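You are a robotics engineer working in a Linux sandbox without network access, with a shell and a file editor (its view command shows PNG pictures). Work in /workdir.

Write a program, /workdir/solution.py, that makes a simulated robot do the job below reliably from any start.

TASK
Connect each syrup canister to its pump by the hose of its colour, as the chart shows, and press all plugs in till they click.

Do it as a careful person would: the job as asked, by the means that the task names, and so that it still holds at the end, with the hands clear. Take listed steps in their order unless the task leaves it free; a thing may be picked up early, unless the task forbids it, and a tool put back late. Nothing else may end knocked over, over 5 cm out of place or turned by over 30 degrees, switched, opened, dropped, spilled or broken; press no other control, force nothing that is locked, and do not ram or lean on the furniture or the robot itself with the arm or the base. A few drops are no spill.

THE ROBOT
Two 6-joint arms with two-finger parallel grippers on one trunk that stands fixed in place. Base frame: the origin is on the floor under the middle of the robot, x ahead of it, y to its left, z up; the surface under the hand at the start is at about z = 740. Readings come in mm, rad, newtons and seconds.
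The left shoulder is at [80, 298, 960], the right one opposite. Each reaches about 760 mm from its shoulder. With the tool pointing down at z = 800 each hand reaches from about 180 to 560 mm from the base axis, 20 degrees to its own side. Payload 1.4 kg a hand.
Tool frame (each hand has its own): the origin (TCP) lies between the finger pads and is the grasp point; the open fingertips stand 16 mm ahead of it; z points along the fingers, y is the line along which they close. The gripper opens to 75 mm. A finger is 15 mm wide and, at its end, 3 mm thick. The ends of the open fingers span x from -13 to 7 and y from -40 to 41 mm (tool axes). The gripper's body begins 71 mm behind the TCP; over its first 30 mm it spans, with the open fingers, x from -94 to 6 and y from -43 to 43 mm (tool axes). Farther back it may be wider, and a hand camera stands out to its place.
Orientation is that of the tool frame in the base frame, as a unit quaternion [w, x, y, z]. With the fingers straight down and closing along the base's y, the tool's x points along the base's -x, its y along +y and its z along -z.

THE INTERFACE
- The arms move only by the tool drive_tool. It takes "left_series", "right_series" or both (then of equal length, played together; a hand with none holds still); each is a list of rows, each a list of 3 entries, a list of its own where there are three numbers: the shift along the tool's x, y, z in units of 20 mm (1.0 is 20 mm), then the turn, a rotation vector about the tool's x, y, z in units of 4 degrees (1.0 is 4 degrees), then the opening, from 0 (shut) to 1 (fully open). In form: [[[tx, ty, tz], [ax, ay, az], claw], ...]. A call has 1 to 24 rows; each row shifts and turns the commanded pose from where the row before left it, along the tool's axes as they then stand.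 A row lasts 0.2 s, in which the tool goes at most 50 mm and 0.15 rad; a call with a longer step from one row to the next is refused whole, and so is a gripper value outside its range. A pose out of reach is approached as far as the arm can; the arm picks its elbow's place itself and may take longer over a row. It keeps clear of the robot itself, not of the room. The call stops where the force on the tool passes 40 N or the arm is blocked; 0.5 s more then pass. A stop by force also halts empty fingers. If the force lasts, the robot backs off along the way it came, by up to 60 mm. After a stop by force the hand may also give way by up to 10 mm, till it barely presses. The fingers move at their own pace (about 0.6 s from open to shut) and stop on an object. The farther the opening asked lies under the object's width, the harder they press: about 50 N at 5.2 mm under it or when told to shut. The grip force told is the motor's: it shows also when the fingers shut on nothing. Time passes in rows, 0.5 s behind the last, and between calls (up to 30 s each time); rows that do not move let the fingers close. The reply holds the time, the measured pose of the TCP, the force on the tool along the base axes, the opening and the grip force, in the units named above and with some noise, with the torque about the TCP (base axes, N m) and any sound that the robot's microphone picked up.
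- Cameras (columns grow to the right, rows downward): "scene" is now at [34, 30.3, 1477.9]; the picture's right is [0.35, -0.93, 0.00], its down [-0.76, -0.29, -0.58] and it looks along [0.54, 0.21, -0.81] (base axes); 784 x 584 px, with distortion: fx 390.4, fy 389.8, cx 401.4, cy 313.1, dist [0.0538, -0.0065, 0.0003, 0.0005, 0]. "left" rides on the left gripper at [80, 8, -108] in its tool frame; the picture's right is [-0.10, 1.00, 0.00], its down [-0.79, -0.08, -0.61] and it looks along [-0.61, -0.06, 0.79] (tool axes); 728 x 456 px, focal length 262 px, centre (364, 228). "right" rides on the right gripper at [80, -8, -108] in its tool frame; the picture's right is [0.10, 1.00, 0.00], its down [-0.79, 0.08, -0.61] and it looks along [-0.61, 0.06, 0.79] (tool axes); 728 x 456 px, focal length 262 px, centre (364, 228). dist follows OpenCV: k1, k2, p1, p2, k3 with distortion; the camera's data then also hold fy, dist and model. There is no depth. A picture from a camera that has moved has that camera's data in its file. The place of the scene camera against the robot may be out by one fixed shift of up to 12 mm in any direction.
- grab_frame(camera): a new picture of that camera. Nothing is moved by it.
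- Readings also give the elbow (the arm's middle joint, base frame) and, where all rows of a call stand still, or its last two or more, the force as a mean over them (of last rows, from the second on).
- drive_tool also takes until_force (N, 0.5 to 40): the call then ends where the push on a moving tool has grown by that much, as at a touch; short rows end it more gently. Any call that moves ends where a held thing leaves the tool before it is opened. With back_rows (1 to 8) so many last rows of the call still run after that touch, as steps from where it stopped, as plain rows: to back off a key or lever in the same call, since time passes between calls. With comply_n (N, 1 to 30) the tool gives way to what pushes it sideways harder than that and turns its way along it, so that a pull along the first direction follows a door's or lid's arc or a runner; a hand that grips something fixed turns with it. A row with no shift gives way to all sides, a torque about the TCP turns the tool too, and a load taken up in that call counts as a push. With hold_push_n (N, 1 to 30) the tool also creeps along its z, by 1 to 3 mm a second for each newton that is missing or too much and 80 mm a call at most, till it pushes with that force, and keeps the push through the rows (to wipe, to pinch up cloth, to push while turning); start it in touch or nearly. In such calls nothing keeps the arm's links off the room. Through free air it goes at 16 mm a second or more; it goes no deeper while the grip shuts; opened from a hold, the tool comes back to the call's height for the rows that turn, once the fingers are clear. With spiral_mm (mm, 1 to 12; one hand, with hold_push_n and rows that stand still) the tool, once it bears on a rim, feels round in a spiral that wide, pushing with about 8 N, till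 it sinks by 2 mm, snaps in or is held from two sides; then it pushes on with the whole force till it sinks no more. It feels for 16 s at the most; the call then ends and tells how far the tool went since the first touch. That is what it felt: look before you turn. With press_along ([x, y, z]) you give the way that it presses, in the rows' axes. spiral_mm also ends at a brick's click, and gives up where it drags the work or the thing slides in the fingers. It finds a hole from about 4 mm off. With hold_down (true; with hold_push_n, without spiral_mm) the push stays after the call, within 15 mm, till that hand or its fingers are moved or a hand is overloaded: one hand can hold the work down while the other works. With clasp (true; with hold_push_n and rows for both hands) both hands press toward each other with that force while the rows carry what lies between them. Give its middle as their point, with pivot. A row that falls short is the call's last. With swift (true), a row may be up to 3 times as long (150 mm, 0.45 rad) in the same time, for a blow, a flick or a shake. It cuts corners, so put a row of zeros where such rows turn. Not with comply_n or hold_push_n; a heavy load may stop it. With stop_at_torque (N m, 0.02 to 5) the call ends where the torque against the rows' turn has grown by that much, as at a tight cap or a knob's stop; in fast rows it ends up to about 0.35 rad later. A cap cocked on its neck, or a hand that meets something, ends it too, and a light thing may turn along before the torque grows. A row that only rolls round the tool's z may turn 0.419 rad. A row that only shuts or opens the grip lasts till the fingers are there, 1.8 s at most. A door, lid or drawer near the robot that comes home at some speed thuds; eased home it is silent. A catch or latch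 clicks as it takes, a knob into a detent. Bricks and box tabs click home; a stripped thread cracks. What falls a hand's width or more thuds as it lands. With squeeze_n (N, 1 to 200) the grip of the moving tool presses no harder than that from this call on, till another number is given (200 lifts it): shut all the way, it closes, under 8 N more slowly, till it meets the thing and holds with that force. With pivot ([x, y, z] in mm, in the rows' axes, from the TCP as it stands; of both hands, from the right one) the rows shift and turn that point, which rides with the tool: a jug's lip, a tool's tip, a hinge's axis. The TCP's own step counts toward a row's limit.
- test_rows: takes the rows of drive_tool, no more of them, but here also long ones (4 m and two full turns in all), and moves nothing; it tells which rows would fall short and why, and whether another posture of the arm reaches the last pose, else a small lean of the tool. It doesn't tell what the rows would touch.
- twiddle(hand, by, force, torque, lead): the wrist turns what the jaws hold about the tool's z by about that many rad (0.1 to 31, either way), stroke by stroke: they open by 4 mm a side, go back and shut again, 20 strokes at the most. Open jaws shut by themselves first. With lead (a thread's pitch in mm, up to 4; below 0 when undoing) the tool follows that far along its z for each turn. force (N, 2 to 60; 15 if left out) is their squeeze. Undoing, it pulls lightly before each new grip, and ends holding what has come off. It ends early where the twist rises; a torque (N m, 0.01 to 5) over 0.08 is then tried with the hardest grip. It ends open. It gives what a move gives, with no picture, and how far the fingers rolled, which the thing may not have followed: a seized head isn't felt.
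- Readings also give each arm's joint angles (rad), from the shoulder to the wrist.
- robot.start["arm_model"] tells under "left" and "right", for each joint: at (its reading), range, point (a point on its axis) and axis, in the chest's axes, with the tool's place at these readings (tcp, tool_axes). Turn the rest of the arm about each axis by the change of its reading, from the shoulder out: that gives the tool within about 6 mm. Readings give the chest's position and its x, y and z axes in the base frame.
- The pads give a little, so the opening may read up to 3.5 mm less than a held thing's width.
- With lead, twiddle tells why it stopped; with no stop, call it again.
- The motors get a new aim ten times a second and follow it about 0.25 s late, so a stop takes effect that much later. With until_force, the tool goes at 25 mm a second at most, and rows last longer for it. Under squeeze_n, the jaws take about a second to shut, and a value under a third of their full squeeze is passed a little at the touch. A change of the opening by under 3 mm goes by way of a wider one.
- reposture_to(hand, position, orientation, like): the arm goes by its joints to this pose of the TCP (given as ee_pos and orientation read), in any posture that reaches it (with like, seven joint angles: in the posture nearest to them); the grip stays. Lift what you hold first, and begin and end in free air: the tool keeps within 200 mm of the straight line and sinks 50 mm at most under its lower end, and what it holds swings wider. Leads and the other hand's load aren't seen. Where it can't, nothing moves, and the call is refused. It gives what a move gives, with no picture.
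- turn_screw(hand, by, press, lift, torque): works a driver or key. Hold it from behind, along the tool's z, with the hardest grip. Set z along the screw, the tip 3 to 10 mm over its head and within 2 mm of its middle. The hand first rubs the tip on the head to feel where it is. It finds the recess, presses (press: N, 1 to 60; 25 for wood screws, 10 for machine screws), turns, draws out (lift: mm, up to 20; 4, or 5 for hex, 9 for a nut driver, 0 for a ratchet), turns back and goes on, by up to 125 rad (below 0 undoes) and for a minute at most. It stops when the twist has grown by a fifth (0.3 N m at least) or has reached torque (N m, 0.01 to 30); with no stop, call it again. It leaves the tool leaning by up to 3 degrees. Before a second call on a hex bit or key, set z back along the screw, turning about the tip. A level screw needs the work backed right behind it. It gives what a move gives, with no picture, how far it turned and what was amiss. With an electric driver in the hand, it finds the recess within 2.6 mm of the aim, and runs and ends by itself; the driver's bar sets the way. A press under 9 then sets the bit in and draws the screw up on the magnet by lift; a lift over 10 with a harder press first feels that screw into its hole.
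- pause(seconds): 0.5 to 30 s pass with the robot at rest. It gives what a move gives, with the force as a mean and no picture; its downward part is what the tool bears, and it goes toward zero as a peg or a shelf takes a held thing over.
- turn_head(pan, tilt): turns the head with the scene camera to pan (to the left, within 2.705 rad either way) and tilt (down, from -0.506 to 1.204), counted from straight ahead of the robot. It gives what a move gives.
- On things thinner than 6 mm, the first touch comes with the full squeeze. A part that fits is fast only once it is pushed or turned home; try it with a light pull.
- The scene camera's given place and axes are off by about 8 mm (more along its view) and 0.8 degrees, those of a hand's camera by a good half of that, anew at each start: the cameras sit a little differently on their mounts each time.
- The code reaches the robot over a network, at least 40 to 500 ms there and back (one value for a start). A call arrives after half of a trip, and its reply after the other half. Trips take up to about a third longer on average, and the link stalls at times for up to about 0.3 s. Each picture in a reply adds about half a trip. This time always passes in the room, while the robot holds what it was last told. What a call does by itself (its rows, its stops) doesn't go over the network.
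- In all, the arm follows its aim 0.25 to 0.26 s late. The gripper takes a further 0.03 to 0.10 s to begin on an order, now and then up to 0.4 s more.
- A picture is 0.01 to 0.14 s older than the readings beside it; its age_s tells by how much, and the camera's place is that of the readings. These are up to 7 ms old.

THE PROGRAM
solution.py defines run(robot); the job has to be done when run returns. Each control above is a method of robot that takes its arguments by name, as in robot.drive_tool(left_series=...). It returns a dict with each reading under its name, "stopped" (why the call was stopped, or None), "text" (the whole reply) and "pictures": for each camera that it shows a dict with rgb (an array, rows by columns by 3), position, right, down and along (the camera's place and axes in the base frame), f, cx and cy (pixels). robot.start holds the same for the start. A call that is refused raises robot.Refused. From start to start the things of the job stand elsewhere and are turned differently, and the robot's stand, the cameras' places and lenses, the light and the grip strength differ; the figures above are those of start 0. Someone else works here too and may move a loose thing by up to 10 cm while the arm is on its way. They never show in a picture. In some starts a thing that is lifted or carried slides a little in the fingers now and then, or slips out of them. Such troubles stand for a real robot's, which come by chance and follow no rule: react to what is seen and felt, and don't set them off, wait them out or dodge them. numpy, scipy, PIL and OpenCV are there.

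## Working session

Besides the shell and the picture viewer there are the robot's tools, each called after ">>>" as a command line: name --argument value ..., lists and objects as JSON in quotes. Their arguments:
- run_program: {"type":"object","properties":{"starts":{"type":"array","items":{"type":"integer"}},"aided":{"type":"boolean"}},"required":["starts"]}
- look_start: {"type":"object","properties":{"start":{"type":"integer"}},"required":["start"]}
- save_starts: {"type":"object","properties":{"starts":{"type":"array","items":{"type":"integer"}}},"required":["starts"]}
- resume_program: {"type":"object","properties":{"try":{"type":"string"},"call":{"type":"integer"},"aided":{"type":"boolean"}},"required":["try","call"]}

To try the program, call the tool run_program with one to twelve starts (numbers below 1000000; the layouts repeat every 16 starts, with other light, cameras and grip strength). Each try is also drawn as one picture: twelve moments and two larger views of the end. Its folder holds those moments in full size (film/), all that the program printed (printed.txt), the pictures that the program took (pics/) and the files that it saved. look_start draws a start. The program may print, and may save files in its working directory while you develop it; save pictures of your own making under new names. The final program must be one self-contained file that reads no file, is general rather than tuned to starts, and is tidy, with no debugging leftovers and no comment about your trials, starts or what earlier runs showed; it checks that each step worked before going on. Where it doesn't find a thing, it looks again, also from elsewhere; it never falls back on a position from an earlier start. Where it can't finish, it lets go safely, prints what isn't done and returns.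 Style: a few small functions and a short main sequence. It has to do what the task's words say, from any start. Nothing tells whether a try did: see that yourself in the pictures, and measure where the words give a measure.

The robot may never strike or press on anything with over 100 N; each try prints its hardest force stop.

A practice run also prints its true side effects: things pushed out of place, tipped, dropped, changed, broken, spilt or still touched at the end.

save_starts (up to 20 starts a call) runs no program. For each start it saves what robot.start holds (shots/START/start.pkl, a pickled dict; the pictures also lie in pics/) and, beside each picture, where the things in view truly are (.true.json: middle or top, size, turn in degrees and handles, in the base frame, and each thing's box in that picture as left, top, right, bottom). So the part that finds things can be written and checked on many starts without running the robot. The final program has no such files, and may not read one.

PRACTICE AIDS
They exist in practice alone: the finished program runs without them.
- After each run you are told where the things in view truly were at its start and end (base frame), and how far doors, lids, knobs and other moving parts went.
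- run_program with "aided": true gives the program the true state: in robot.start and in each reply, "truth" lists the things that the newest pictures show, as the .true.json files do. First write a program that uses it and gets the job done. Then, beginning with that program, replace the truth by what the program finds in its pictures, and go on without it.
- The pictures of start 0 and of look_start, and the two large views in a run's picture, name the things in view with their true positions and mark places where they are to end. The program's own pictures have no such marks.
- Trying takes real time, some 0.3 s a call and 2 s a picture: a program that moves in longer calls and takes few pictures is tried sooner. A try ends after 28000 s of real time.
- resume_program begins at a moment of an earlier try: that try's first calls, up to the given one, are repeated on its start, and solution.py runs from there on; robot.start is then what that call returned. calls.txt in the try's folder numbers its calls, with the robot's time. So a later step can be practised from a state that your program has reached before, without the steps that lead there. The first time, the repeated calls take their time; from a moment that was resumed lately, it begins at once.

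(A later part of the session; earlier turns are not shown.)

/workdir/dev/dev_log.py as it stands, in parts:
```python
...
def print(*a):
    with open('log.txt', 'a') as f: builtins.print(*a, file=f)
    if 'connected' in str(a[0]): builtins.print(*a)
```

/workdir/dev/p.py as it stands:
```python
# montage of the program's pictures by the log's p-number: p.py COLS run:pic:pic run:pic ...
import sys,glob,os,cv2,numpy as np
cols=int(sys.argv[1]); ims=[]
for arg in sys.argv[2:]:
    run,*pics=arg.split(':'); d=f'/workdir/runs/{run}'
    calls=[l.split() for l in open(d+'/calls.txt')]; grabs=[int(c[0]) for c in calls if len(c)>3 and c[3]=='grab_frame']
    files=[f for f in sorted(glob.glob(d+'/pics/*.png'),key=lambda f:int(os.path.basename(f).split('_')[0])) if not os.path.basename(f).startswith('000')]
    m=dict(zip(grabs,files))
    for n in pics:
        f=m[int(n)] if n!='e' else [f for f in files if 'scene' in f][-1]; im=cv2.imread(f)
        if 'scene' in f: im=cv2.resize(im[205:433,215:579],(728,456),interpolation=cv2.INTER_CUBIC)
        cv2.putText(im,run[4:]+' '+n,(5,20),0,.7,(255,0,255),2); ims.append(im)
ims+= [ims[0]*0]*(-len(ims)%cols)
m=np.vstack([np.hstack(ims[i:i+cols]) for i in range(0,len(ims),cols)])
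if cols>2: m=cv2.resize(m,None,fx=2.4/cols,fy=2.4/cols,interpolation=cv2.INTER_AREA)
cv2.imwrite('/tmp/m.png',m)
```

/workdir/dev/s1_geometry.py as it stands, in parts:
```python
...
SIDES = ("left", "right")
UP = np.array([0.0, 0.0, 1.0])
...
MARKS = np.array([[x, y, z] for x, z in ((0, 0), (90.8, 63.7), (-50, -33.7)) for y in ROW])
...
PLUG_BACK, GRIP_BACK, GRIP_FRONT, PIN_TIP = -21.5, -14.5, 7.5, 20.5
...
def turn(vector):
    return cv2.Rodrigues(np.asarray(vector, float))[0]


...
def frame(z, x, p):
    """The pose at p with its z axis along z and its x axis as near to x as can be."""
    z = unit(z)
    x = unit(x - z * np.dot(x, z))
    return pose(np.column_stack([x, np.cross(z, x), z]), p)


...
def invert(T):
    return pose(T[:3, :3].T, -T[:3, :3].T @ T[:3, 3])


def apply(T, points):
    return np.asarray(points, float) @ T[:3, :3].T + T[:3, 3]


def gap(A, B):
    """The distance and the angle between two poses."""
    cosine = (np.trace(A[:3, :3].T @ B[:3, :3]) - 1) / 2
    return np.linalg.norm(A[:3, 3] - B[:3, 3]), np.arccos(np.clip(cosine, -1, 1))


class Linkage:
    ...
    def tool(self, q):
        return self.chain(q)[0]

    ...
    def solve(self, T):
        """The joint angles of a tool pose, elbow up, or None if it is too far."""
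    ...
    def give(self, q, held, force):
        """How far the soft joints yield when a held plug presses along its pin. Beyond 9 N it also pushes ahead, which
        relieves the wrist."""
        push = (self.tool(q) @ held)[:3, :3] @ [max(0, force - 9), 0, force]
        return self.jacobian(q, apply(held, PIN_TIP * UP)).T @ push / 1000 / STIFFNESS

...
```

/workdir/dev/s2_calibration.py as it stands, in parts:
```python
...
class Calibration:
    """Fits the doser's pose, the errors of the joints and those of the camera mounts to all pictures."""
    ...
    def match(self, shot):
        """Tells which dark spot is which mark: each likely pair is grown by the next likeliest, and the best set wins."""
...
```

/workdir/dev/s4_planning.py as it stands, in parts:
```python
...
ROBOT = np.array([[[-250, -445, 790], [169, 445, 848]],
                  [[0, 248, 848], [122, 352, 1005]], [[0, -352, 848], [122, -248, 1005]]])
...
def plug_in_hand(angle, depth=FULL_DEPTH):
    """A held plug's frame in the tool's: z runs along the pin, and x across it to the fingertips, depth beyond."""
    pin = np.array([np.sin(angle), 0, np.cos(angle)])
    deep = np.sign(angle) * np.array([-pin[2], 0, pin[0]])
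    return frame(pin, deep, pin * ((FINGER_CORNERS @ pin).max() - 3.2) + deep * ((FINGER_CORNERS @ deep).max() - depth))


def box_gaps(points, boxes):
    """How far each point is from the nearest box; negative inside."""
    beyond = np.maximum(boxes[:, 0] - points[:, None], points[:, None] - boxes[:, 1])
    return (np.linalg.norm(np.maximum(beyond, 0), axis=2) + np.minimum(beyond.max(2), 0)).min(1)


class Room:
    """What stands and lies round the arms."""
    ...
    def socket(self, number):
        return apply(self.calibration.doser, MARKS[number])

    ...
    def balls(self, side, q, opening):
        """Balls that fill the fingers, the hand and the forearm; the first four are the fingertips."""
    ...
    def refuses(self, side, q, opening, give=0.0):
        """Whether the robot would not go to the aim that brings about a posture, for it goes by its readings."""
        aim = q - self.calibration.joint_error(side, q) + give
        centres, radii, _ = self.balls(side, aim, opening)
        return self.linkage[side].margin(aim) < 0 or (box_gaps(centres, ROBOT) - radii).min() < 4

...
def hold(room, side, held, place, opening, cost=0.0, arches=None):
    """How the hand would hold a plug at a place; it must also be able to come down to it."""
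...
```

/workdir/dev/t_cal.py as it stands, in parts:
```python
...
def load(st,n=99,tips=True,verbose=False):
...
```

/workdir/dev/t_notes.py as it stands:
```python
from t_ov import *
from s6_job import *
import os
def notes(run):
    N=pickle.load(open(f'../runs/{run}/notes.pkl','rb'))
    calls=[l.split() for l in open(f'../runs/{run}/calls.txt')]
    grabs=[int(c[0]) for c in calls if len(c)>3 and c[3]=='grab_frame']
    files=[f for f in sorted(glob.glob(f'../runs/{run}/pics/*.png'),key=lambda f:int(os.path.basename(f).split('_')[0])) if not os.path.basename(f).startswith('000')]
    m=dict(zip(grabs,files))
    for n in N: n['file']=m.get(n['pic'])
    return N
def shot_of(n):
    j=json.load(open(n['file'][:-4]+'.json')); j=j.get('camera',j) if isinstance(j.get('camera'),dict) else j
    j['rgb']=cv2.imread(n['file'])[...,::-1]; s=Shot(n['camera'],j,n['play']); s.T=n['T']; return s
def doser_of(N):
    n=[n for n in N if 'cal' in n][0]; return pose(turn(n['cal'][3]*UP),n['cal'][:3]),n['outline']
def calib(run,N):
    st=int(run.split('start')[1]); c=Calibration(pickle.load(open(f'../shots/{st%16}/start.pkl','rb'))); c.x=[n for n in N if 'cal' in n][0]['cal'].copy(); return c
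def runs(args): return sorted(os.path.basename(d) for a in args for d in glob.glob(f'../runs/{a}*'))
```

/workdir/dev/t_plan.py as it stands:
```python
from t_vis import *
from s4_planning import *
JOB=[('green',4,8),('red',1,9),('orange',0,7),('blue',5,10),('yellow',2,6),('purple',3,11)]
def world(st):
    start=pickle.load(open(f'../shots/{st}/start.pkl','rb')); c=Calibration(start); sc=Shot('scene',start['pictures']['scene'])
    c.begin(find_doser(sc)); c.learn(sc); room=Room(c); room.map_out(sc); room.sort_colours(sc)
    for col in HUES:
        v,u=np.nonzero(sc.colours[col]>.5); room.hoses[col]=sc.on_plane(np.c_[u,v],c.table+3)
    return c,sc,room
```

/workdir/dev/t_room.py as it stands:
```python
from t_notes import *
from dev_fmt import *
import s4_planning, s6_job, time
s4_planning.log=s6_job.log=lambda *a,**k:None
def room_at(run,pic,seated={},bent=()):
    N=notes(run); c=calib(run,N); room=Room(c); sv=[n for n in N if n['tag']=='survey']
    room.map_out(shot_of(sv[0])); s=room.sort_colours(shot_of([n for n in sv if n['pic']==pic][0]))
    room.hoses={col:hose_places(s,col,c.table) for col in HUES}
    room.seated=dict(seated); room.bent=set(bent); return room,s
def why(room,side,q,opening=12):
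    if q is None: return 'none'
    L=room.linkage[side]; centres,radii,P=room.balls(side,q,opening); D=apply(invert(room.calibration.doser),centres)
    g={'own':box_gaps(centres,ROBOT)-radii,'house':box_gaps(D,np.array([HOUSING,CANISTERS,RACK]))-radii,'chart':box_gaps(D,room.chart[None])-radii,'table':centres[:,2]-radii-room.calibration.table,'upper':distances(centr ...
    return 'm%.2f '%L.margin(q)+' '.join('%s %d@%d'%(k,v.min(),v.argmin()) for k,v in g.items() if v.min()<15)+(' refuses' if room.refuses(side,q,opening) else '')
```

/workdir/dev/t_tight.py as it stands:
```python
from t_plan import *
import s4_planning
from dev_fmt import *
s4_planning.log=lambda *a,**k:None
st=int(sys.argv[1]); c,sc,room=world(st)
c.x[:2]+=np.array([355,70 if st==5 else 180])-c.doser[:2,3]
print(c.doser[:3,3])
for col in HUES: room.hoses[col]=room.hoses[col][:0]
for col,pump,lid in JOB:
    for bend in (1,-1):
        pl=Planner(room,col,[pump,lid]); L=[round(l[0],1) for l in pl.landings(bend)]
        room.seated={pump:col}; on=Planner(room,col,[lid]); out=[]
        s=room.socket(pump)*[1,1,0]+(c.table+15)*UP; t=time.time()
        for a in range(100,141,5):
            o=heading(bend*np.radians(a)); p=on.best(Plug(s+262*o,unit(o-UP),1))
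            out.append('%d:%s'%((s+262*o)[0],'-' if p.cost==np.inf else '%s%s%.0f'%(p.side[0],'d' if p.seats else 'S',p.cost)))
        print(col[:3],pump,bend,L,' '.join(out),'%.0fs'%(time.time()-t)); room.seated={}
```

```bash
cd /workdir/dev; cat > t_body3.py <<'E'
from t_notes import *
import re
cal=Calibration(pickle.load(open('../shots/9/start.pkl','rb'))); room=Room(cal)
B=[];OK=[]
for run,op in (('026',75),('027',12)):
  for side,qs,t in pickle.load(open(f'../runs/{run}_start9/tests.pkl','rb')):
    m=re.search(r"\(row (\d+): ([^;]*); short by ([\d.]+) mm and ([\d.]+)",t)
    if not m: OK+=[(side,qs[-1],op)]; continue
    row,why,mm,rad=int(m[1]),m[2],float(m[3]),float(m[4])
    if 'other' in why or row<12: continue
    L=cal.linkage[side]; step=gap(L.tool(qs[row]),L.tool(qs[row-1]))[0]
    f=max(0,1-mm/step); qb=qs[row-1]+f*(qs[row]-qs[row-1]); B.append((side,qb,op,mm,step,qs[row]))
if __name__=='__main__':
    by={}
    for side,q,op,mm,step,q1 in B:
        c,r,P=room.balls(side,q,op); G=np.stack([box_gaps(c,ROBOT[:1])-r,box_gaps(c,ROBOT[1:])-r]); i,j=np.unravel_index(G.argmin(),G.shape)
        c1,r,P=room.balls(side,q1,op); g1=(box_gaps(c1,ROBOT)-r).min()
        where='top' if c[j,0]<169 else 'front' if 790<c[j,2]<848 else 'edge' if c[j,2]>848 else 'low'
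        by.setdefault((int(i),int(j//2 if j<22 else j)),[]).append((G.min(),g1)); by.setdefault((int(i)+5,where),[]).append((G.min(),g1))
    for k,v in sorted(by.items()): print(k,len(v),np.percentile(np.array(v)[:,0],[0,25,50,75,100]).round(),np.percentile(np.array(v)[:,1],[50,90,100]).round())
    print(np.percentile([b[3] for b in B],[0,25,50,75,100]),np.percentile([b[4] for b in B],[0,50,100]))
    g=[(box_gaps(room.balls(s,q,op)[0],ROBOT)-room.balls(s,q,op)[1]).min() for s,q,op in OK]; print(np.percentile(g,[0,2,5,10,25]))
E
python3 t_body3.py
```

```text
(0, 0) 69 [-9. -2.  2.  7. 13.] [-4.  5.  9.]
(0, 1) 28 [-11.   2.   8.  10.  13.] [1. 6. 9.]
(0, 2) 42 [-6. -2. -0.  2. 11.] [-7. -1.  6.]
(0, 3) 19 [-8. -1.  2.  7. 12.] [-6.  4.  7.]
(0, 4) 10 [-4. -0.  2.  9. 25.] [-3.  8. 18.]
(0, 5) 28 [-4.  1.  4.  5. 10.] [-3.  1.  6.]
(0, 6) 1 [-5. -5. -5. -5. -5.] [-14. -14. -14.]
(0, 7) 13 [-0.  7.  9. 11. 26.] [ 0.  9. 18.]
(0, 8) 12 [ 2.  8. 10. 15. 23.] [ 3. 11. 20.]
(0, 9) 29 [-9. -2. -0.  1.  6.] [-7. -4. -2.]
(0, 10) 22 [-15.  -3.   0.   7.  26.] [-5. 15. 20.]
(0, 22) 2 [-3. -3. -3. -3. -3.] [-9. -8. -8.]
(0, 23) 1 [-9. -9. -9. -9. -9.] [-14. -14. -14.]
(0, 25) 2 [-6. -1.  3.  8. 12.] [-2.  7.  9.]
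(0, 26) 1 [5. 5. 5. 5. 5.] [-4. -4. -4.]
(0, 27) 1 [-6. -6. -6. -6. -6.] [-10. -10. -10.]
(0, 28) 1 [-11. -11. -11. -11. -11.] [-13. -13. -13.]
(0, 29) 45 [-12.  -5.  -4.   2.  15.] [-8.  0. 11.]
(1, 2) 1 [2. 2. 2. 2. 2.] [-0. -0. -0.]
(1, 5) 3 [-9. -6. -4.  2.  7.] [-8.  1.  3.]
(1, 9) 9 [-13.  -8.  -6.   6.  12.] [-9.  1.  8.]
(1, 10) 1 [-8. -8. -8. -8. -8.] [-13. -13. -13.]
(1, 22) 1 [10. 10. 10. 10. 10.] [5. 5. 5.]
(1, 23) 1 [-8. -8. -8. -8. -8.] [-15. -15. -15.]
(1, 27) 2 [-7. -3.  1.  5.  9.] [-4.  4.  6.]
(1, 29) 19 [-19. -10.  -2.   5.  10.] [-7.  4.  8.]
(1, 30) 1 [-1. -1. -1. -1. -1.] [-7. -7. -7.]
(1, 31) 1 [-1. -1. -1. -1. -1.] [-2. -2. -2.]
(5, 'edge') 118 [-12.   0.   3.   7.  23.] [-2.  4. 20.]
(5, 'front') 95 [-10.  -3.  -1.   2.  11.] [-7. -2.  6.]
(5, 'low') 5 [-9. -2. -1. -1. -0.] [-5. -4. -4.]
(5, 'top') 108 [-15.  -4.   2.  10.  26.] [-3.  6. 20.]
(6, 'top') 39 [-19.  -8.  -2.   7.  12.] [-7.  4.  8.]
[ 3.  6.  8. 11. 15.] [ 5.28 11.12 12.19]
[-17.98 -10.84  -4.82  -1.54   5.01]
```

```bash
cd /workdir/dev; cat t_land2.py; python3 t_land2.py 024 025 2>&1 | tail -90; python3 t_tight.py 9
```

```text
from t_notes import *
import re
rows=[]
for run in runs(sys.argv[1:]):
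    N=notes(run); D,outline=doser_of(N); lines=open(f'../runs/{run}/printed.txt').read().split('\n')
    surveys={n['pic']:n for n in N if n['tag']=='survey'}; handled=set(); pend=None; land=''
    for l in lines:
        m=re.match(r'\s*(\d+) c(\d+) p(\d+) (\w+) ?(.*)',l)
        if not m: continue
        p,tag,rest=m.groups()[2:]
        if tag=='survey':
            sv=surveys[int(p)]
            if pend:
                col,sock,info=pend; pend=None; A=apply(D,MARKS[sock])
                T=[np.array(t['centre']) for t in sv['truth'] or [] if t['name']==col+' hose plug' and np.linalg.norm(np.array(t['centre'])-A)>25]
                if not T:
                    s=shot_of(sv); sort_colours(s,D,outline,np.array([[230,-120,0],[330,120,170]])); T=[p.centre for p in find_plugs(s,col,D,[sock])][:1]
                b=apply(invert(D),T[0])-MARKS[sock] if T else None
                rows.append((info[0]*(1 if sock<3 else -1)*abs(2.5-sock),run,p,col,sock,*info,b,round(D[0,3])))
        if tag=='CHOSEN': col,sock=rest.split()[:2]; sock=int(sock)
        if tag=='landing' and '[' in rest: land=(int(rest.split()[0]),np.array(re.search(r'\[([^\]]*)\]',rest).group(1).split(),float))
        if tag=='revised' and 'Plan' in rest: plan=rest
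        if tag=='shut' and 'STAGE' in plan or tag=='UNPLUG': handled.add(col if tag=='shut' else rest.split()[0])
        if tag=='SEATED' and sock<6:
            bearing=float(re.search(r'dir (\S+)\)',plan).group(1))
            pend=col,sock,(land[0],land[1],bearing,plan.split()[1][0],col in handled)
for k,run,p,col,sock,bend,key,bearing,side,h,b,x in sorted(rows,key=lambda r:(r[0],-r[6][0])):
    pred=np.degrees(np.arctan2(abs(key[1])+150,key[0]+35))
    print('%4.1f'%k,run[1:3]+run[9:].rjust(3),p.rjust(4),col[:3],sock,'%2d'%bend,side,'H' if h else ' ',x,'key %4d %4d'%(key[0],bend*key[1]),'bear %3d'%(bend*bearing),'pred %d'%pred,None if b is None else 'x %4d z %3d r %d dir %4d stray %d'%(b[0],b[2]+60,np.hypot(*b[:2]),np.degrees(np.arctan2(bend*b[1],b[0])),np.degrees(np.arctan2(bend*b[1],b[0]))%360-pred))
Traceback (most recent call last):
  File "/workdir/dev/t_land2.py", line 21, in <module>
    if tag=='landing' and '[' in rest: land=(int(rest.split()[0]),np.array(re.search(r'\[([^\]]*)\]',rest).group(1).split(),float))
                                             ~~~^^^^^^^^^^^^^^^^^
ValueError: invalid literal for int() with base 10: '-1.0'
[355.   180.   799.86]
gre 4 1 [7.9, 7.2, 6.4, 6.1, 6.8] 309:ld7 287:lS10 265:ld1 244:ld0 224:ld0 205:ld0 187:- 170:- 154:- 9s
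gre 4 -1 [0.3, 0.2, 0.7, 2.0, 4.3] 309:rd0 287:rd0 265:rd0 244:rd0 224:rd0 205:rd0 187:rd2 170:- 154:- 5s
red 1 1 [5.9, 4.1, 2.6, 2.3, 3.5] 309:ld0 286:ld0 264:ld0 243:ld0 223:ld0 204:ld0 186:ld2 169:lS13 153:- 4s
red 1 -1 [7.8, 6.9, 5.6, 4.6, 5.1] 309:rd3 286:rS10 264:rd1 243:rd0 223:rd0 204:rd0 186:rd3 169:- 153:- 7s
ora 0 1 [8.2, 8.0, 7.8, 7.6, 7.5] 308:ld1 286:ld1 264:ld1 243:ld0 223:ld0 203:ld0 185:ld0 168:ld1 153:ld2 1s
ora 0 -1 [7.8, 7.0, 5.7, 4.7, 5.3] 308:- 286:lS9 264:rd1 243:rd0 223:rd1 203:rd1 185:- 168:- 153:- 9s
blu 5 1 [7.9, 7.2, 6.4, 6.1, 6.8] 310:- 287:- 266:ld1 245:ld0 224:ld0 205:ld0 187:- 170:- 155:- 10s
blu 5 -1 [0.3, 0.2, 0.6, 1.9, 4.2] 310:rd0 287:rd0 266:rd0 245:rd0 224:rd0 205:rd0 187:rd2 170:- 155:- 7s
yel 2 1 [2.3, 1.1, 0.8, 1.4, 3.3] 309:ld0 287:ld0 265:ld0 244:ld0 223:ld0 204:ld1 186:- 169:- 154:- 5s
yel 2 -1 [8.2, 8.1, 8.0, 8.0, 8.0] 309:ld2 287:ld1 265:ld2 244:ld2 223:ld2 204:ld3 186:- 169:- 154:- 6s
pur 3 1 [0.9, 0.4, 0.6, 1.9, 4.2] 309:ld0 287:ld0 265:ld0 244:ld0 224:ld0 204:ld0 186:- 169:- 154:- 6s
pur 3 -1 [0.3, 0.2, 0.6, 1.9, 4.3] 309:rd0 287:rd0 265:rd0 244:rd0 224:rd0 204:rd0 186:rd2 169:- 154:- 6s
```

```bash
cd /workdir/dev; sed -i "s/land=(int(rest.split()\[0\])/land=(int(float(rest.split()[0]))/; s/^        if tag=='revised' and 'Plan' in rest: plan=rest/        if tag=='revised' and 'Plan' in rest: plan=rest\n        if tag=='UNPLUG' and 'Plan' in rest: plan='x '+rest.split('Plan')[1].split(' ',1)[1]; col,sock=rest.split()[0],int(rest.split()[1]); plan=plan.replace('x ','x ',1); redo=rest.split()[2]+' '+rest.split()[-1]\n        if tag=='CHOSEN': redo=''/; s/plan.split()\[1\]\[0\],col in handled))/plan.split()[1][0],redo or ('H' if col in handled else '')))/; s/'H' if h else ' '/h.rjust(10)/" t_land2.py; python3 t_land2.py 024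 025 2>&1 | tail -90
```

```text
Traceback (most recent call last):
  File "/workdir/dev/t_land2.py", line 31, in <module>
    print('%4.1f'%k,run[1:3]+run[9:].rjust(3),p.rjust(4),col[:3],sock,'%2d'%bend,side,h.rjust(10),x,'key %4d %4d'%(key[0],bend*key[1]),'bear %3d'%(bend*bearing),'pred %d'%pred,None if b is None else 'x %4d z %3d r %d dir %4d stray %d'%(b[0],b[2]+60,np.hypot(*b[:2]),np.degrees(np.arctan2(bend*b[1],b[0])),np.degrees(np.arctan2(bend*b[1],b[0]))%360-pred))
                                                                                      ^^^^^^^
AttributeError: 'bool' object has no attribute 'rjust'
```

```bash
cd /workdir/dev; sed -i "s/,col in handled)$/,redo or ('H' if col in handled else ''))/" t_land2.py; python3 t_land2.py 024 025 2>&1 | tail -90
```

```text
-2.5 24 21  312 blu 5  1 l            344 key -114  102 bear  29 pred 107 x  -66 z  16 r 272 dir  104 stray -3
-2.5 24 21  241 ora 0 -1 r            344 key -116   99 bear -29 pred 108 x  -59 z  21 r 242 dir  104 stray -3
-2.5 24 18  128 ora 0 -1 r            386 key -144   63 bear -16 pred 117 x   22 z  67 r 23 dir   21 stray -95
-2.5 24 19  354 blu 5  1 l            396 key -145   60 bear   0 pred 117 x  -73 z  20 r 260 dir  106 stray -11
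-2.5 24 24  172 blu 5  1 l            407 key -145   60 bear   0 pred 117 x  -85 z  21 r 266 dir  108 stray -8
-2.5 24 24  258 ora 0 -1 r            407 key -145   62 bear   0 pred 117 x  -75 z  22 r 270 dir  106 stray -11
-2.5 25 25  302 ora 0 -1 r            346 key -145   61 bear -45 pred 117 x  -60 z  28 r 228 dir  105 stray -12
-2.5 24 18   71 blu 5  1 l            386 key -146   58 bear   1 pred 118 x  -52 z  18 r 253 dir  101 stray -16
-2.5 25 21  220 ora 0 -1 r            344 key -146   59 bear -29 pred 117 x  -65 z  18 r 236 dir  106 stray -11
-2.5 25 21  276 ora 0 -1 l  -144 29.0 344 key -146   50 bear -29 pred 119 x  -50 z  19 r 247 dir  101 stray -17
-2.5 25 21  362 ora 0 -1 l  -145 29.0 344 key -146   50 bear -29 pred 119 x -228 z 123 r 237 dir -163 stray 77
-2.5 25 21  773 ora 0 -1 l          H 344 key -146   55 bear -29 pred 118 x  -56 z  19 r 237 dir  103 stray -14
-2.5 25 37  248 ora 0 -1 r            344 key -146   59 bear -29 pred 117 x  -63 z  19 r 236 dir  105 stray -12
-2.5 25 37  311 ora 0 -1 l  -146 29.0 344 key -146   50 bear -29 pred 119 x  -46 z  19 r 244 dir  100 stray -18
-2.5 25 37  392 ora 0 -1 l  -150 29.0 344 key -146   50 bear -29 pred 119 x -223 z 124 r 235 dir -161 stray 79
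-2.5 25 21  419 blu 5  1 l            344 key -159   43 bear  29 pred 122 x -104 z  25 r 274 dir  112 stray -10
-2.5 25 37  482 blu 5  1 l            344 key -159   43 bear  29 pred 122 x -117 z  17 r 269 dir  115 stray -6
-2.5 25 21  313 ora 0 -1 l  -103 29.0 344 key -161   30 bear  46 pred 124 x -209 z 123 r 257 dir  144 stray 19
-2.5 25 37  346 ora 0 -1 l  -103 29.0 344 key -161   30 bear  46 pred 124 x -218 z 124 r 257 dir  148 stray 23
-2.5 24 23   75 blu 5  1 l            452 key -175   19 bear   0 pred 129 x -127 z  21 r 252 dir  120 stray -9
-2.5 24 23  312 ora 0 -1 l          H 452 key -175   19 bear  29 pred 129 x -183 z  19 r 265 dir  133 stray 4
-2.5 24 26  270 ora 0 -1 l          H 443 key -175   19 bear  29 pred 129 x -164 z  18 r 264 dir  128 stray 0
-2.5 24 26  325 blu 5  1 l            443 key -175   19 bear   1 pred 129 x  -57 z  22 r 262 dir  102 stray -26
-2.5 24 26  373 blu 5  1 l          H 443 key -175   15 bear  16 pred 130 x -208 z  12 r 238 dir  151 stray 20
-0.5 25 37  554 yel 2 -1 l          H 344 key -116   97 bear -14 pred 108 x   72 z  54 r 75 dir  -14 stray 237
-0.5 25 25  432 yel 2 -1 l            346 key -130   80 bear -30 pred 112 x   69 z  50 r 69 dir   -9 stray 238
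-0.5 25 21  573 yel 2 -1 l          H 344 key -131   76 bear -14 pred 113 x  -39 z  19 r 258 dir   98 stray -14
-0.5 25 37  589 yel 2 -1 l    -9 29.0 344 key -131   70 bear  46 pred 113 x -117 z  12 r 168 dir  134 stray 20
-0.5 25 25  464 yel 2 -1 l    -6 30.0 346 key -160   32 bear  45 pred 124 x -140 z  11 r 257 dir  123 stray -1
-0.5 24 26  460 yel 2 -1 l          H 443 key -163   38 bear -31 pred 124 x  -62 z  20 r 258 dir  104 stray -20
 0.5 24 19  127 pur 3 -1 r            396 key -114  101 bear -15 pred 107 x   25 z   6 r 269 dir   84 stray -22
 0.5 24 24  344 pur 3 -1 r          H 407 key -114   97 bear   0 pred 107 x  273 z   6 r 298 dir  -23 stray 228
 0.5 25 25  245 pur 3 -1 r            346 key -115  101 bear -30 pred 107 x  -26 z   6 r 238 dir   96 stray -11
 0.5 24 21  104 pur 3 -1 r            344 key -116   99 bear -29 pred 108 x  -50 z   6 r 247 dir  101 stray -6
 0.5 25 21  109 pur 3 -1 r            344 key -116   99 bear -29 pred 108 x  -46 z   6 r 246 dir  100 stray -7
 0.5 25 37   93 pur 3 -1 r            344 key -116   99 bear -29 pred 108 x  285 z   6 r 339 dir  -32 stray 219
 0.5 24 18  239 pur 3 -1 r            386 key -128   83 bear  -1 pred 111 x  -67 z   6 r 263 dir  104 stray -6
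 0.5 24 23  240 pur 3 -1 r            452 key -129   81 bear  -1 pred 112 x  -71 z   6 r 271 dir  105 stray -6
 0.5 24 18  309 yel 2  1 l            386 key -132   77 bear   1 pred 113 x -141 z  16 r 241 dir  126 stray 12
 0.5 24 26  128 pur 3 -1 l            443 key -144   62 bear  14 pred 117 x -105 z   6 r 267 dir  113 stray -4
 0.5 24 24  117 yel 2  1 l            407 key -145   60 bear   0 pred 117 x  -81 z  21 r 263 dir  108 stray -9
 0.5 24 23  122 yel 2  1 l            452 key -146   59 bear   0 pred 117 x  -67 z  22 r 263 dir  104 stray -13
 0.5 24 19  199 yel 2  1 l            396 key -160   40 bear  15 pred 123 x -143 z  19 r 255 dir  124 stray 0
 1.5 24 24   70 gre 4 -1 r            407 key -114  101 bear   0 pred 107 x   50 z  19 r 270 dir   79 stray -28
 1.5 25 25  146 red 1  1 l   178 45.0 346 key -115   93 bear -45 pred 108 x  182 z  15 r 274 dir   48 stray -60
 1.5 25 25  383 gre 4 -1 r            346 key -115  100 bear -30 pred 107 x  -71 z  19 r 229 dir  108 stray 0
 1.5 24 21  157 gre 4 -1 r            344 key -116   99 bear -44 pred 108 x  217 z  16 r 277 dir   38 stray -69
 1.5 24 21  642 gre 4 -1 l          H 344 key -116   96 bear  31 pred 108 x -108 z   8 r 173 dir  128 stray 20
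 1.5 25 21  166 gre 4 -1 r            344 key -116   99 bear -44 pred 108 x   61 z  15 r 253 dir   76 stray -31
 1.5 25 37  160 gre 4 -1 r            344 key -116   99 bear -44 pred 108 x  200 z  17 r 277 dir   43 stray -64
 1.5 24 21  371 red 1  1 l            344 key -129   83 bear  29 pred 111 x -104 z  18 r 257 dir  113 stray 2
 1.5 25 21  624 red 1  1 l            344 key -129   83 bear -61 pred 111 x  169 z  14 r 269 dir   50 stray -61
 1.5 25 37  653 red 1  1 l            344 key -129   82 bear -61 pred 112 x   58 z  16 r 250 dir   76 stray -35
 1.5 24 24  389 red 1  1 l            407 key -130   80 bear   0 pred 112 x -101 z  18 r 260 dir  112 stray 0
 1.5 24 18  180 gre 4 -1 r            386 key -144   64 bear  -1 pred 116 x  -79 z  15 r 266 dir  107 stray -9
 1.5 25 21  702 red 1  1 l   138 29.0 344 key -144   63 bear -46 pred 117 x -139 z  15 r 159 dir  151 stray 34
 1.5 24 19  299 gre 4 -1 r            396 key -145   62 bear -15 pred 117 x  -33 z  17 r 263 dir   97 stray -20
 1.5 25 21  654 red 1  1 l   50 -46.0 344 key -145   55 bear  29 pred 118 x  376 z   6 r 388 dir   14 stray -103
 1.5 25 25  628 red 1  1 l          H 346 key -145   57 bear  30 pred 117 x  -78 z  15 r 261 dir  107 stray -10
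 1.5 24 18  365 red 1  1 l            386 key -146   58 bear   1 pred 118 x  -75 z  14 r 247 dir  107 stray -10
 1.5 24 23  366 red 1  1 l            452 key -146   58 bear   1 pred 118 x -111 z  20 r 259 dir  115 stray -2
 1.5 24 23  184 gre 4 -1 r            452 key -160   41 bear  -1 pred 123 x -131 z  20 r 264 dir  119 stray -3
 1.5 24 26  196 red 1  1 l            443 key -160   38 bear   1 pred 123 x  -60 z  19 r 254 dir  103 stray -19
 1.5 25 25   74 red 1  1 l            346 key -160   41 bear  45 pred 123 None
 1.5 24 19   69 red 1  1 l            396 key -175   20 bear -15 pred 129 x -104 z  17 r 223 dir  117 stray -11
 1.5 24 26   73 gre 4 -1 l            443 key -175   23 bear  -1 pred 128 x -121 z  18 r 249 dir  119 stray -9
 1.5 25 25  114 red 1  1 r   127 30.0 346 key -175   21 bear  30 pred 129 x -226 z 124 r 229 dir -171 stray 59
 2.5 25 37  789 ora 0  1 l   158 29.0 344 key -129   82 bear -46 pred 112 x  -39 z   9 r 226 dir   99 stray -12
 2.5 25 21  393 ora 0  1 l   151 29.0 344 key -144   54 bear  29 pred 118 x -233 z 124 r 255 dir -156 stray 85
 2.5 25 37  430 ora 0  1 l   149 29.0 344 key -145   54 bear  29 pred 118 x -247 z 125 r 253 dir -167 stray 74
 2.5 25 37  713 ora 0  1 r          H 344 key -160   40 bear  44 pred 123 x  481 z   6 r 486 dir    8 stray -115
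 2.5 24 19  249 ora 0  1 l            396 key -175   20 bear   0 pred 129 x -113 z  17 r 247 dir  117 stray -12
 2.5 25 37  757 ora 0  1 r   147 29.0 344 key -175   13 bear  29 pred 130 x -223 z 124 r 226 dir  170 stray 39
```

```bash
cd /workdir/dev; cat > t_stage.py <<'E'
from t_notes import *
import re
for run in runs(sys.argv[1:]):
    if not os.path.exists(f'../runs/{run}/notes.pkl'): continue
    N=notes(run)
    try: D,outline=doser_of(N)
    except Exception: continue
    f=f'../runs/{run}/log.txt'; lines=open(f if os.path.exists(f) else f'../runs/{run}/printed.txt').read().split('\n'); pend=None; seated={}
    def pol(p,A): b=np.array(p[:2])-A[:2]; return 'x%4d r%4d c%5d'%(p[0],np.hypot(*b),np.degrees(np.arctan2(b[1],b[0])))
    truth=None
    for l in lines:
        if 'truth' in l and '[(' in l: truth=eval(l[l.index('[('):])
        m=re.match(r'\s*(\d+) c(\d+) p(\d+) (\w+) ?(.*)',l)
        if not m: continue
        p,tag,rest=m.groups()[2:]
        if tag=='survey': seated=eval(rest[:rest.index('}')+1])
        if tag=='CHOSEN': col,sock=rest.split()[:2]; sock=int(sock)
        if tag=='revised': plan=rest
        if tag in('top','side') and 'Plug' in rest: plug=re.findall(r'Plug\(\[([^\]]*)\] yaw (\S+) dip (\S+)',rest)[-1]
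        if tag=='shut' and 'STAGE' in plan and sock>=6: pend=(col,plug,plan,[k for k,v in seated.items() if v==col])
        if tag=='survey' and pend and pend[3]:
            col,plug,plan,a=pend; A=apply(D,MARKS[a[0]]); pend=None
            g=np.array(re.search(r'goal \[([^\]]*)\]',plan)[1].split(),float)
            T=[t for t in truth if np.linalg.norm(np.array(t[0])-A)>25]
            print(run,p,col,a,round(D[0,3]),'from',pol(np.array(plug[0].split(),float),A),plug[1:],plan.split()[1:3],'goal',pol(g,A),plan.split()[-1],'->',[(pol(np.array(t[0])-[355*0+9,0,0],A),t[0][2],t[2]) for t in T])
E
python3 t_stage.py 016 019 024 025
```

```text
025_start21 245 orange [0] 344 from x 265 r 241 c -109 ('-118', '54') ['left', 'a-60'] goal x 235 r 162 c -133 -91) -> [('x 171 r 217 c -143', 754.0, 53)]
025_start37 272 orange [0] 344 from x 266 r 240 c -109 ('-117', '54') ['left', 'a-60'] goal x 234 r 162 c -133 -91) -> [('x 171 r 210 c -145', 753.0, 55)]
```

```bash
cd /workdir/dev; cat > t_seat.py <<'E'
from t_room import *
for run,pic in (('025_start21',220),('025_start25',302)):
    room,s=room_at(run,pic); D=room.calibration.doser; print(run,D[:3,3].round())
    for sock in (0,1,4,5):
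      for side in SIDES:
        out=[]
        for a in (44,55,75):
            held=plug_in_hand(np.radians(a)); row=''
            for b in range(-105,106,5):
                h=hold(room,side,held,frame(-UP,turn(np.radians(b)*UP)@D[:3,0],room.socket(sock)+GRIP_FRONT*UP),26)
                ok=h.cost<np.inf and not any(room.refuses(side,h.q,12,room.linkage[side].give(h.q,held,f)) for f in (10,22))
                row+=('|' if b==0 else '')+(str(min(9,int(h.cost))) if ok else 'r' if h.cost<np.inf else '.')
            out.append(row)
        print(sock,side[0],'  '.join(out))
    held=plug_in_hand(np.radians(55))
    for b in (0,10,20,30):
        for side in SIDES: print(b,side,why(room,side,room.linkage[side].solve(frame(-UP,turn(np.radians(b)*UP)@D[:3,0],room.socket(0)+GRIP_FRONT*UP)@invert(held)),26))
E
python3 t_seat.py
```

```text
025_start21 [344.  67. 799.]
0 l 10000000000000rrrrrrr|rrrrr0000000001.......  ..00000000000rrrrrrrr|rrrrrr0000001.........  .....1000012.........|....rr0001............
0 r .....................|.rrrr00000000000000000  .....................|rrrrrr0000000.........  ....................r|rrrrrrrrrrr1..........
1 l 000000000000000rrrrrr|rrrr000000000.........  1000000000000rrrrrrrr|rrrrr0000001..........  ...0000012...........|.rrrrr00..............
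1 r ..................rrr|rrrrr00000000000000000  ..................rrr|rrrrrr0000000.........  ..................rrr|rrrrrrrrrr01..........
4 l 0000000000000000rrrrr|rrr0000000............  .........000000rrrrrr|rrrr00001.............  ..........2..2rrrrrrr|rrrrrr................
4 r ...........200000rrrr|rrrrrr0000000000000000  .............100rrrrr|rrrrrrr000000000000000  ................rrrrr|rrrrrr.......21000001.
5 l 0000000000000000rrrrr|rrr00000..............  .........000000rrrrrr|rrrr000...............  ..........110rrrrrrrr|rrrrr.................
5 r ..........2000000rrrr|rrrrrr0000000000000000  ............1000rrrrr|rrrrrrr000000000000000  ...............1rrrrr|rrr...........10000000
0 left m0.12 own 8@29 house 5@0
0 right m0.39 own 8@29 house 5@1
10 left m0.19 own 10@29 house 5@0
10 right m0.72 own 10@29 house 5@1
20 left m0.29 house 5@0
20 right m0.85 house 5@1
30 left m0.43 house 5@0
30 right m0.99 house 5@1
025_start25 [346. 169. 798.]
0 l ....100000000000rrrrr|rrrrrr0000000000001...  ......000000000rrrr..|....rrr000000.........  .........20001.......|........2101..........
0 r .....................|......................  .....................|......0000000.........  .....................|...rrrrrrr01..........
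1 l .20000000000000rrrrrr|rrrrrr00000000001.....  ...20000000000rrrr...|.rrrrrr000000.........  .......111012........|......10000...........
1 r .....................|....r00000000000000001  .....................|..rr000000000.........  .....................|rrrrrrrrrrr1..........
4 l 0000000000000000rrrrr|rrrr00000001..........  .........00000rrrrrrr|rrrrr00000............  ....................r|rrrrrr0...............
4 r ..............00000rr|rrrrr00000000000000000  ...............00rrrr|rrrrrrr000000000000000  .................rrrr|rrrrrrrr0001100000001.
5 l 0000000000000000rrrrr|rrrr0000001...........  .........000000rrrrrr|rrrrr0000.............  .................rrrr|rrrrr0................
5 r ............100000rrr|rrrrrr0000000000000000  .............2000rrrr|rrrrrrr000000000000000  ................rrrrr|rrrrrrrrr2211110000000
0 left m0.01 own -2@32 house 5@0 refuses
0 right none
10 left m0.02 own 0@32 house 5@0 refuses
10 right none
20 left m0.07 own 9@32 house 5@0
20 right none
30 left m0.15 house 5@0
30 right m0.19 house 5@1
```

```bash
cd /workdir/dev; cat resume1.py; cat edit.py; grep -n "survey\|UNPLUG" ../runs/025_start21/log.txt | cut -c1-170
```

```text
def rebuilt(robot, run, st, seated):
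    start = pickle.load(open(f'/workdir/shots/{st}/start.pkl', 'rb'))
    N = pickle.load(open(f'/workdir/runs/{run}/notes.pkl', 'rb'))
    spy = Spy(robot); now = robot.start
    spy.start = dict(start, **{k: v for k, v in now.items() if k not in ('pictures', 'arm_model')})
    job = Job(spy)
    job.calibration.linkage.update(Calibration(start).linkage); job.calibration.mount = Calibration(start).mount
    n = [n for n in N if 'cal' in n][0]
    job.calibration.x = n['cal'].copy(); job.calibration.prior = n['cal'].copy(); job.calibration.spread = job.calibration.spread / 30
    job.calibration.covariance = np.diag(job.calibration.spread ** 2)
    job.room.outline = n['outline']; job.room.seated = dict(seated)
    job.wanted = dict(yellow=(2, 6), orange=(0, 7), green=(4, 8), red=(1, 9), blue=(5, 10), purple=(3, 11))
    for arm in job.arms.values():
        try: arm.give_up('sync')
        except Trouble: pass
        arm.claw = min(75, round(arm.opening))
    job.room.shunned = {s: [] for s in SIDES}
    return job

def edit(p,pairs):
    t=open('/workdir/dev/'+p).read()
    for a,b in pairs:
        assert t.count(a)==1,(p,a,t.count(a))
        t=t.replace(a,b)
    open('/workdir/dev/'+p,'w').write(t)
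17:  124 c49 p49 survey {} set()
65:  253 c109 p109 survey {3: 'purple'} set()
89:  316 c144 p144 survey {3: 'purple', 11: 'purple'} set()
112:  368 c166 p166 survey {3: 'purple', 11: 'purple', 4: 'green'} set()
137:  428 c196 p196 survey {3: 'purple', 11: 'purple', 4: 'green', 8: 'green'} set()
168:  492 c220 p220 survey {3: 'purple', 11: 'purple', 4: 'green', 8: 'green', 0: 'orange'} set()
190:  556 c245 p245 survey {3: 'purple', 11: 'purple', 4: 'green', 8: 'green', 0: 'orange'} set()
196:  585 c253 p251 UNPLUG orange 0 -144 Plan(direct left a55 cost 0.3 g 0.2 open 26 roll 0 s 0.1 goal [346. 208.] dir 29) 29.0
209:  638 c276 p276 survey {3: 'purple', 11: 'purple', 4: 'green', 8: 'green', 0: 'orange'} set()
219:  659 c282 p282 survey {3: 'purple', 11: 'purple', 4: 'green', 8: 'green', 0: 'orange'} set()
226:  688 c290 p288 UNPLUG orange 0 -103 Plan(direct left a55 cost 0.7 g 0.1 open 26 roll 0 s 0.6 goal [346. 208.] dir -46) 29.0
239:  741 c313 p313 survey {3: 'purple', 11: 'purple', 4: 'green', 8: 'green', 0: 'orange'} set()
248:  756 c318 p318 survey {3: 'purple', 11: 'purple', 4: 'green', 8: 'green', 0: 'orange'} set()
256:  788 c326 p324 UNPLUG orange 0 -145 Plan(STAGE right a60 cost 1.4 g 0.1 open 26 roll 0 s 0.1 goal [ 205. -201.] dir 134) 14.0
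260:  812 c334 p334 survey {3: 'purple', 11: 'purple', 4: 'green', 8: 'green', 0: 'orange'} set()
269:  827 c339 p339 survey {3: 'purple', 11: 'purple', 4: 'green', 8: 'green', 0: 'orange'} set()
270:  827 c339 p339 UNPLUG orange 0 -145 Plan(direct left a55 cost 0.3 g 0.2 open 26 roll 0 s 0.1 goal [346. 208.] dir 29) 29.0
283:  880 c362 p362 survey {3: 'purple', 11: 'purple', 4: 'green', 8: 'green', 0: 'orange'} set()
291:  910 c370 p368 UNPLUG orange 0 151 Plan(direct left a55 cost 0.6 g 0.1 open 26 roll 0 s 0.4 goal [346. 208.] dir 29) 29.0
305:  963 c393 p393 survey {3: 'purple', 11: 'purple', 4: 'green', 8: 'green', 0: 'orange'} set()
337: 1035 c419 p419 survey {3: 'purple', 11: 'purple', 4: 'green', 8: 'green', 0: 'orange', 5: 'blue'} set()
347: 1066 c428 p428 survey {3: 'purple', 11: 'purple', 4: 'green', 8: 'green', 0: 'orange', 5: 'blue'} set()
379: 1167 c470 p470 survey {3: 'purple', 11: 'purple', 4: 'green', 8: 'green', 0: 'orange', 5: 'blue'} set()
408: 1243 c507 p507 survey {3: 'purple', 11: 'purple', 4: 'green', 8: 'green', 0: 'orange', 5: 'blue', 10: 'blue'} set()
418: 1278 c515 p513 UNPLUG orange 0 -159 Plan(STAGE left a55 cost 1.4 g 0.1 open 26 roll 0 s 0.6 goal [211. 189.] dir -113) 29.0
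424: 1322 c531 p531 survey {3: 'purple', 11: 'purple', 4: 'green', 8: 'green', 5: 'blue', 10: 'blue'} set()
441: 1361 c546 p546 survey {3: 'purple', 11: 'purple', 4: 'green', 8: 'green', 5: 'blue', 10: 'blue'} set()
467: 1426 c573 p573 survey {3: 'purple', 11: 'purple', 4: 'green', 8: 'green', 5: 'blue', 10: 'blue', 2: 'yellow'} set()
492: 1482 c599 p599 survey {3: 'purple', 11: 'purple', 4: 'green', 8: 'green', 5: 'blue', 10: 'blue', 2: 'yellow', 6: 'yellow'} set()
514: 1539 c624 p624 survey {3: 'purple', 11: 'purple', 4: 'green', 8: 'green', 5: 'blue', 10: 'blue', 2: 'yellow', 6: 'yellow', 1: 'red'} set()
519: 1563 c632 p630 UNPLUG red 1 50 Plan(direct left a55 cost 1.1 g 0.4 open 26 roll 0 s 0.7 goal [345. 151.] dir 29) -46.0
534: 1620 c654 p654 survey {3: 'purple', 11: 'purple', 4: 'green', 8: 'green', 5: 'blue', 10: 'blue', 2: 'yellow', 6: 'yellow', 1: 'red'} set()
552: 1673 c671 p671 survey {3: 'purple', 11: 'purple', 4: 'green', 8: 'green', 5: 'blue', 10: 'blue', 2: 'yellow', 6: 'yellow', 1: 'red'} set()
557: 1697 c679 p677 UNPLUG red 1 138 Plan(direct left a55 cost 1.5 g 0.8 open 26 roll 0 s 0.6 goal [345. 151.] dir -46) 29.0
570: 1756 c702 p702 survey {3: 'purple', 11: 'purple', 4: 'green', 8: 'green', 5: 'blue', 10: 'blue', 2: 'yellow', 6: 'yellow', 1: 'red'} set()
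595: 1808 c727 p727 survey {3: 'purple', 11: 'purple', 4: 'green', 8: 'green', 5: 'blue', 10: 'blue', 2: 'yellow', 6: 'yellow', 1: 'red', 9: 'red'} set()
610: 1863 c748 p748 survey {3: 'purple', 11: 'purple', 4: 'green', 8: 'green', 5: 'blue', 10: 'blue', 2: 'yellow', 6: 'yellow', 1: 'red', 9: 'red'} set()
635: 1929 c773 p773 survey {3: 'purple', 11: 'purple', 4: 'green', 8: 'green', 5: 'blue', 10: 'blue', 2: 'yellow', 6: 'yellow', 1: 'red', 9: 'red', 0: 'orange'} set()
644: 1959 c781 p779 UNPLUG orange 0 -105 Plan(direct left a55 cost 0.9 g 0.2 open 26 roll 0 s 0.6 goal [346. 207.] dir -46) 29.0
```

```bash
cd /workdir; sed -n 86,135p runs/025_start25/log.txt | cut -c1-200; ls runs | grep -E "start(9|25|41|57)$"; python3 dev/p.py 2 025_start25:146:150:152:164
```

```text
          truth scene [([355.0, 254.0, 808.0], -116.0, 0), ([529.0, 457.0, 754.0], 72.0, 52)]
  318 c146 p146 survey {1: 'red'} set()
  318 c146 p146 candidate red Plug([520.3 455.3 744.3] yaw 53 dip -1 q 0.65) Plan(STAGE left a-105 cost 11.0 g 2.0 open 30 roll -13 s 0.0 goal [236. 433.] dir 90) 0.0 0
  318 c146 p146 CHOSEN red 9 Plan(STAGE left a-105 cost 11.0 g 2.0 open 30 roll -13 s 0.0 goal [236. 433.] dir 90)
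          truth left [([355.0, 254.0, 808.0], -116.0, 0), ([529.0, 457.0, 754.0], 72.0, 52)]
  323 c148 p148 side view Plug([525.3 456.8 744.3] yaw 95 dip 2 q 0.84) Plug([519.1 456.6 750.4] yaw 57 dip 31 q 0.74)
  323 c148 p148 revised Plan(direct left a55 cost 1.7 g 1.7 open 40 roll -41 s 0.0 goal [437. 141.] dir -0)
          truth left [([355.0, 254.0, 808.0], -116.0, 0), ([529.0, 457.0, 754.0], 72.0, 52)]
  332 c151 p151 top view Plug([518.8 456.9 750.6] yaw 56 dip 32 q 0.87)
  332 c151 p151 revised Plan(direct left a55 cost 1.8 g 1.8 open 26 roll -41 s 0.0 goal [437. 141.] dir -0)
  332 c151 p151 landing -1 [ 15. 246.  84.] 3.4
  336 c155 p151 down [-0.41 -1.36 -2.5 ]
  337 c156 p151 shut 0.0 [ 0.97 -0.41 -1.29]
the left hand has missed the plug
          truth scene [([355.0, 254.0, 808.0], -116.0, 0), ([544.0, 445.0, 754.0], 63.0, 53)]
  348 c162 p162 survey {1: 'red'} set()
  348 c162 p162 candidate red Plug([535.5 443.9 744.2] yaw 41 dip -1 q 0.69) None 0.0 0
          truth left [([355.0, 254.0, 808.0], -116.0, 0), ([544.0, 445.0, 754.0], 63.0, 53)]
  356 c166 p164 candidate red Plug([540.7 444.1 744. ] yaw 89 dip -0 q 0.61) Plan(STAGE left a-105 cost 14.2 g 5.1 open 26 roll -25 s 0.0 goal [236. 433.] dir 90) 0.0 0
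  356 c166 p164 candidate red Plug([469.  363.2 743.9] yaw 56 dip 0 q 0.52) None 0.0 0
  356 c166 p164 CHOSEN red 9 Plan(STAGE left a-105 cost 14.2 g 5.1 open 26 roll -25 s 0.0 goal [236. 433.] dir 90)
          truth left [([355.0, 254.0, 808.0], -116.0, 0), ([544.0, 445.0, 754.0], 63.0, 53)]
  361 c168 p168 side view Plug([544.8 447.1 744.1] yaw 115 dip 1 q 0.61) Plug([532.6 443.  750.6] yaw 50 dip 32 q 0.72)
  361 c168 p168 revised Plan(direct left a55 cost 2.2 g 2.2 open 22 roll -57 s 0.0 goal [437. 141.] dir -0)
          truth left [([355.0, 254.0, 808.0], -116.0, 0), ([544.0, 445.0, 754.0], 63.0, 53)]
  369 c171 p171 top view Plug([535.2 444.  749.3] yaw 59 dip 28 q 0.73)
  369 c171 p171 revised Plan(direct left a55 cost 2.9 g 2.9 open 22 roll -60 s 0.0 goal [437. 141.] dir -0)
  369 c171 p171 AGAIN Plug([535.2 444.  749.3] yaw 59 dip 28 q 0.73) 0.2679065339955795
          truth left [([355.0, 254.0, 808.0], -116.0, 0), ([544.0, 445.0, 754.0], 63.0, 53)]
  375 c173 p173 side view Plug([537.6 440.1 744.5] yaw 69 dip 4 q 0.86) Plug([533.9 445.  750.5] yaw 48 dip 32 q 0.87)
  375 c173 p173 revised Plan(direct left a55 cost 2.2 g 2.2 open 22 roll -57 s 0.0 goal [437. 141.] dir -0)
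          truth left [([355.0, 254.0, 808.0], -116.0, 0), ([544.0, 445.0, 754.0], 63.0, 53)]
  381 c175 p175 top view Plug([534.  444.5 750.5] yaw 45 dip 32 q 0.84)
  381 c175 p175 revised Plan(direct left a55 cost 2.2 g 2.2 open 22 roll -57 s 0.0 goal [437. 141.] dir -0)
  381 c175 p175 landing -1 [ 22. 239.  84.] 2.4
  387 c181 p175 down [-1.77 -0.01 -1.2 ]
  388 c182 p175 shut 0.0 [-3.07 -0.66 -4.41]
the left hand has missed the plug
          truth scene [([355.0, 254.0, 808.0], -116.0, 0), ([552.0, 435.0, 754.0], 56.0, 51)]
  400 c188 p188 survey {1: 'red'} set()
  400 c188 p188 candidate red Plug([542.7 434.7 744.2] yaw 33 dip -1 q 0.62) None 0.0 0
          truth left [([355.0, 254.0, 808.0], -116.0, 0), ([552.0, 435.0, 754.0], 56.0, 51)]
  407 c192 p190 candidate red Plug([472.8 362.6 743.9] yaw 54 dip -0 q 0.65) None 0.0 0
  407 c192 p190 candidate red Plug([549.5 435.  743.9] yaw 90 dip 0 q 0.56) None 0.0 0
          truth right [([355.0, 254.0, 808.0], -116.0, 0), ([552.0, 435.0, 754.0], 56.0, 51)]
  424 c196 p194 UNPLUG red 1 43 Plan(STAGE right a60 cost 1.4 g 0.0 open 26 roll 0 s 0.1 goal [ 235. -131.] dir 180) 15.0
  439 c203 p194 gripped 12.5
  440 c204 p194 pull 0 2.332822011524854 12.5 [1.9, 5.4, -7.1]
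  442 c205 p194 pull 6 6.493166191332534 12.5 [1.7, -3.6, -10.2]
          !! drive_tool None ['heard: pop']
016_start9
025_start25
026_start9
027_start9Traceback (most recent call last):
  File "/workdir/dev/p.py", line 10, in <module>
    f=m[int(n)] if n!='e' else [f for f in files if 'scene' in f][-1]; im=cv2.imread(f)
      ~^^^^^^^^
KeyError: 150
```

```bash
cd /workdir; python3 dev/p.py 2 025_start25:146:148:151:175
```

```text
(no output)
```

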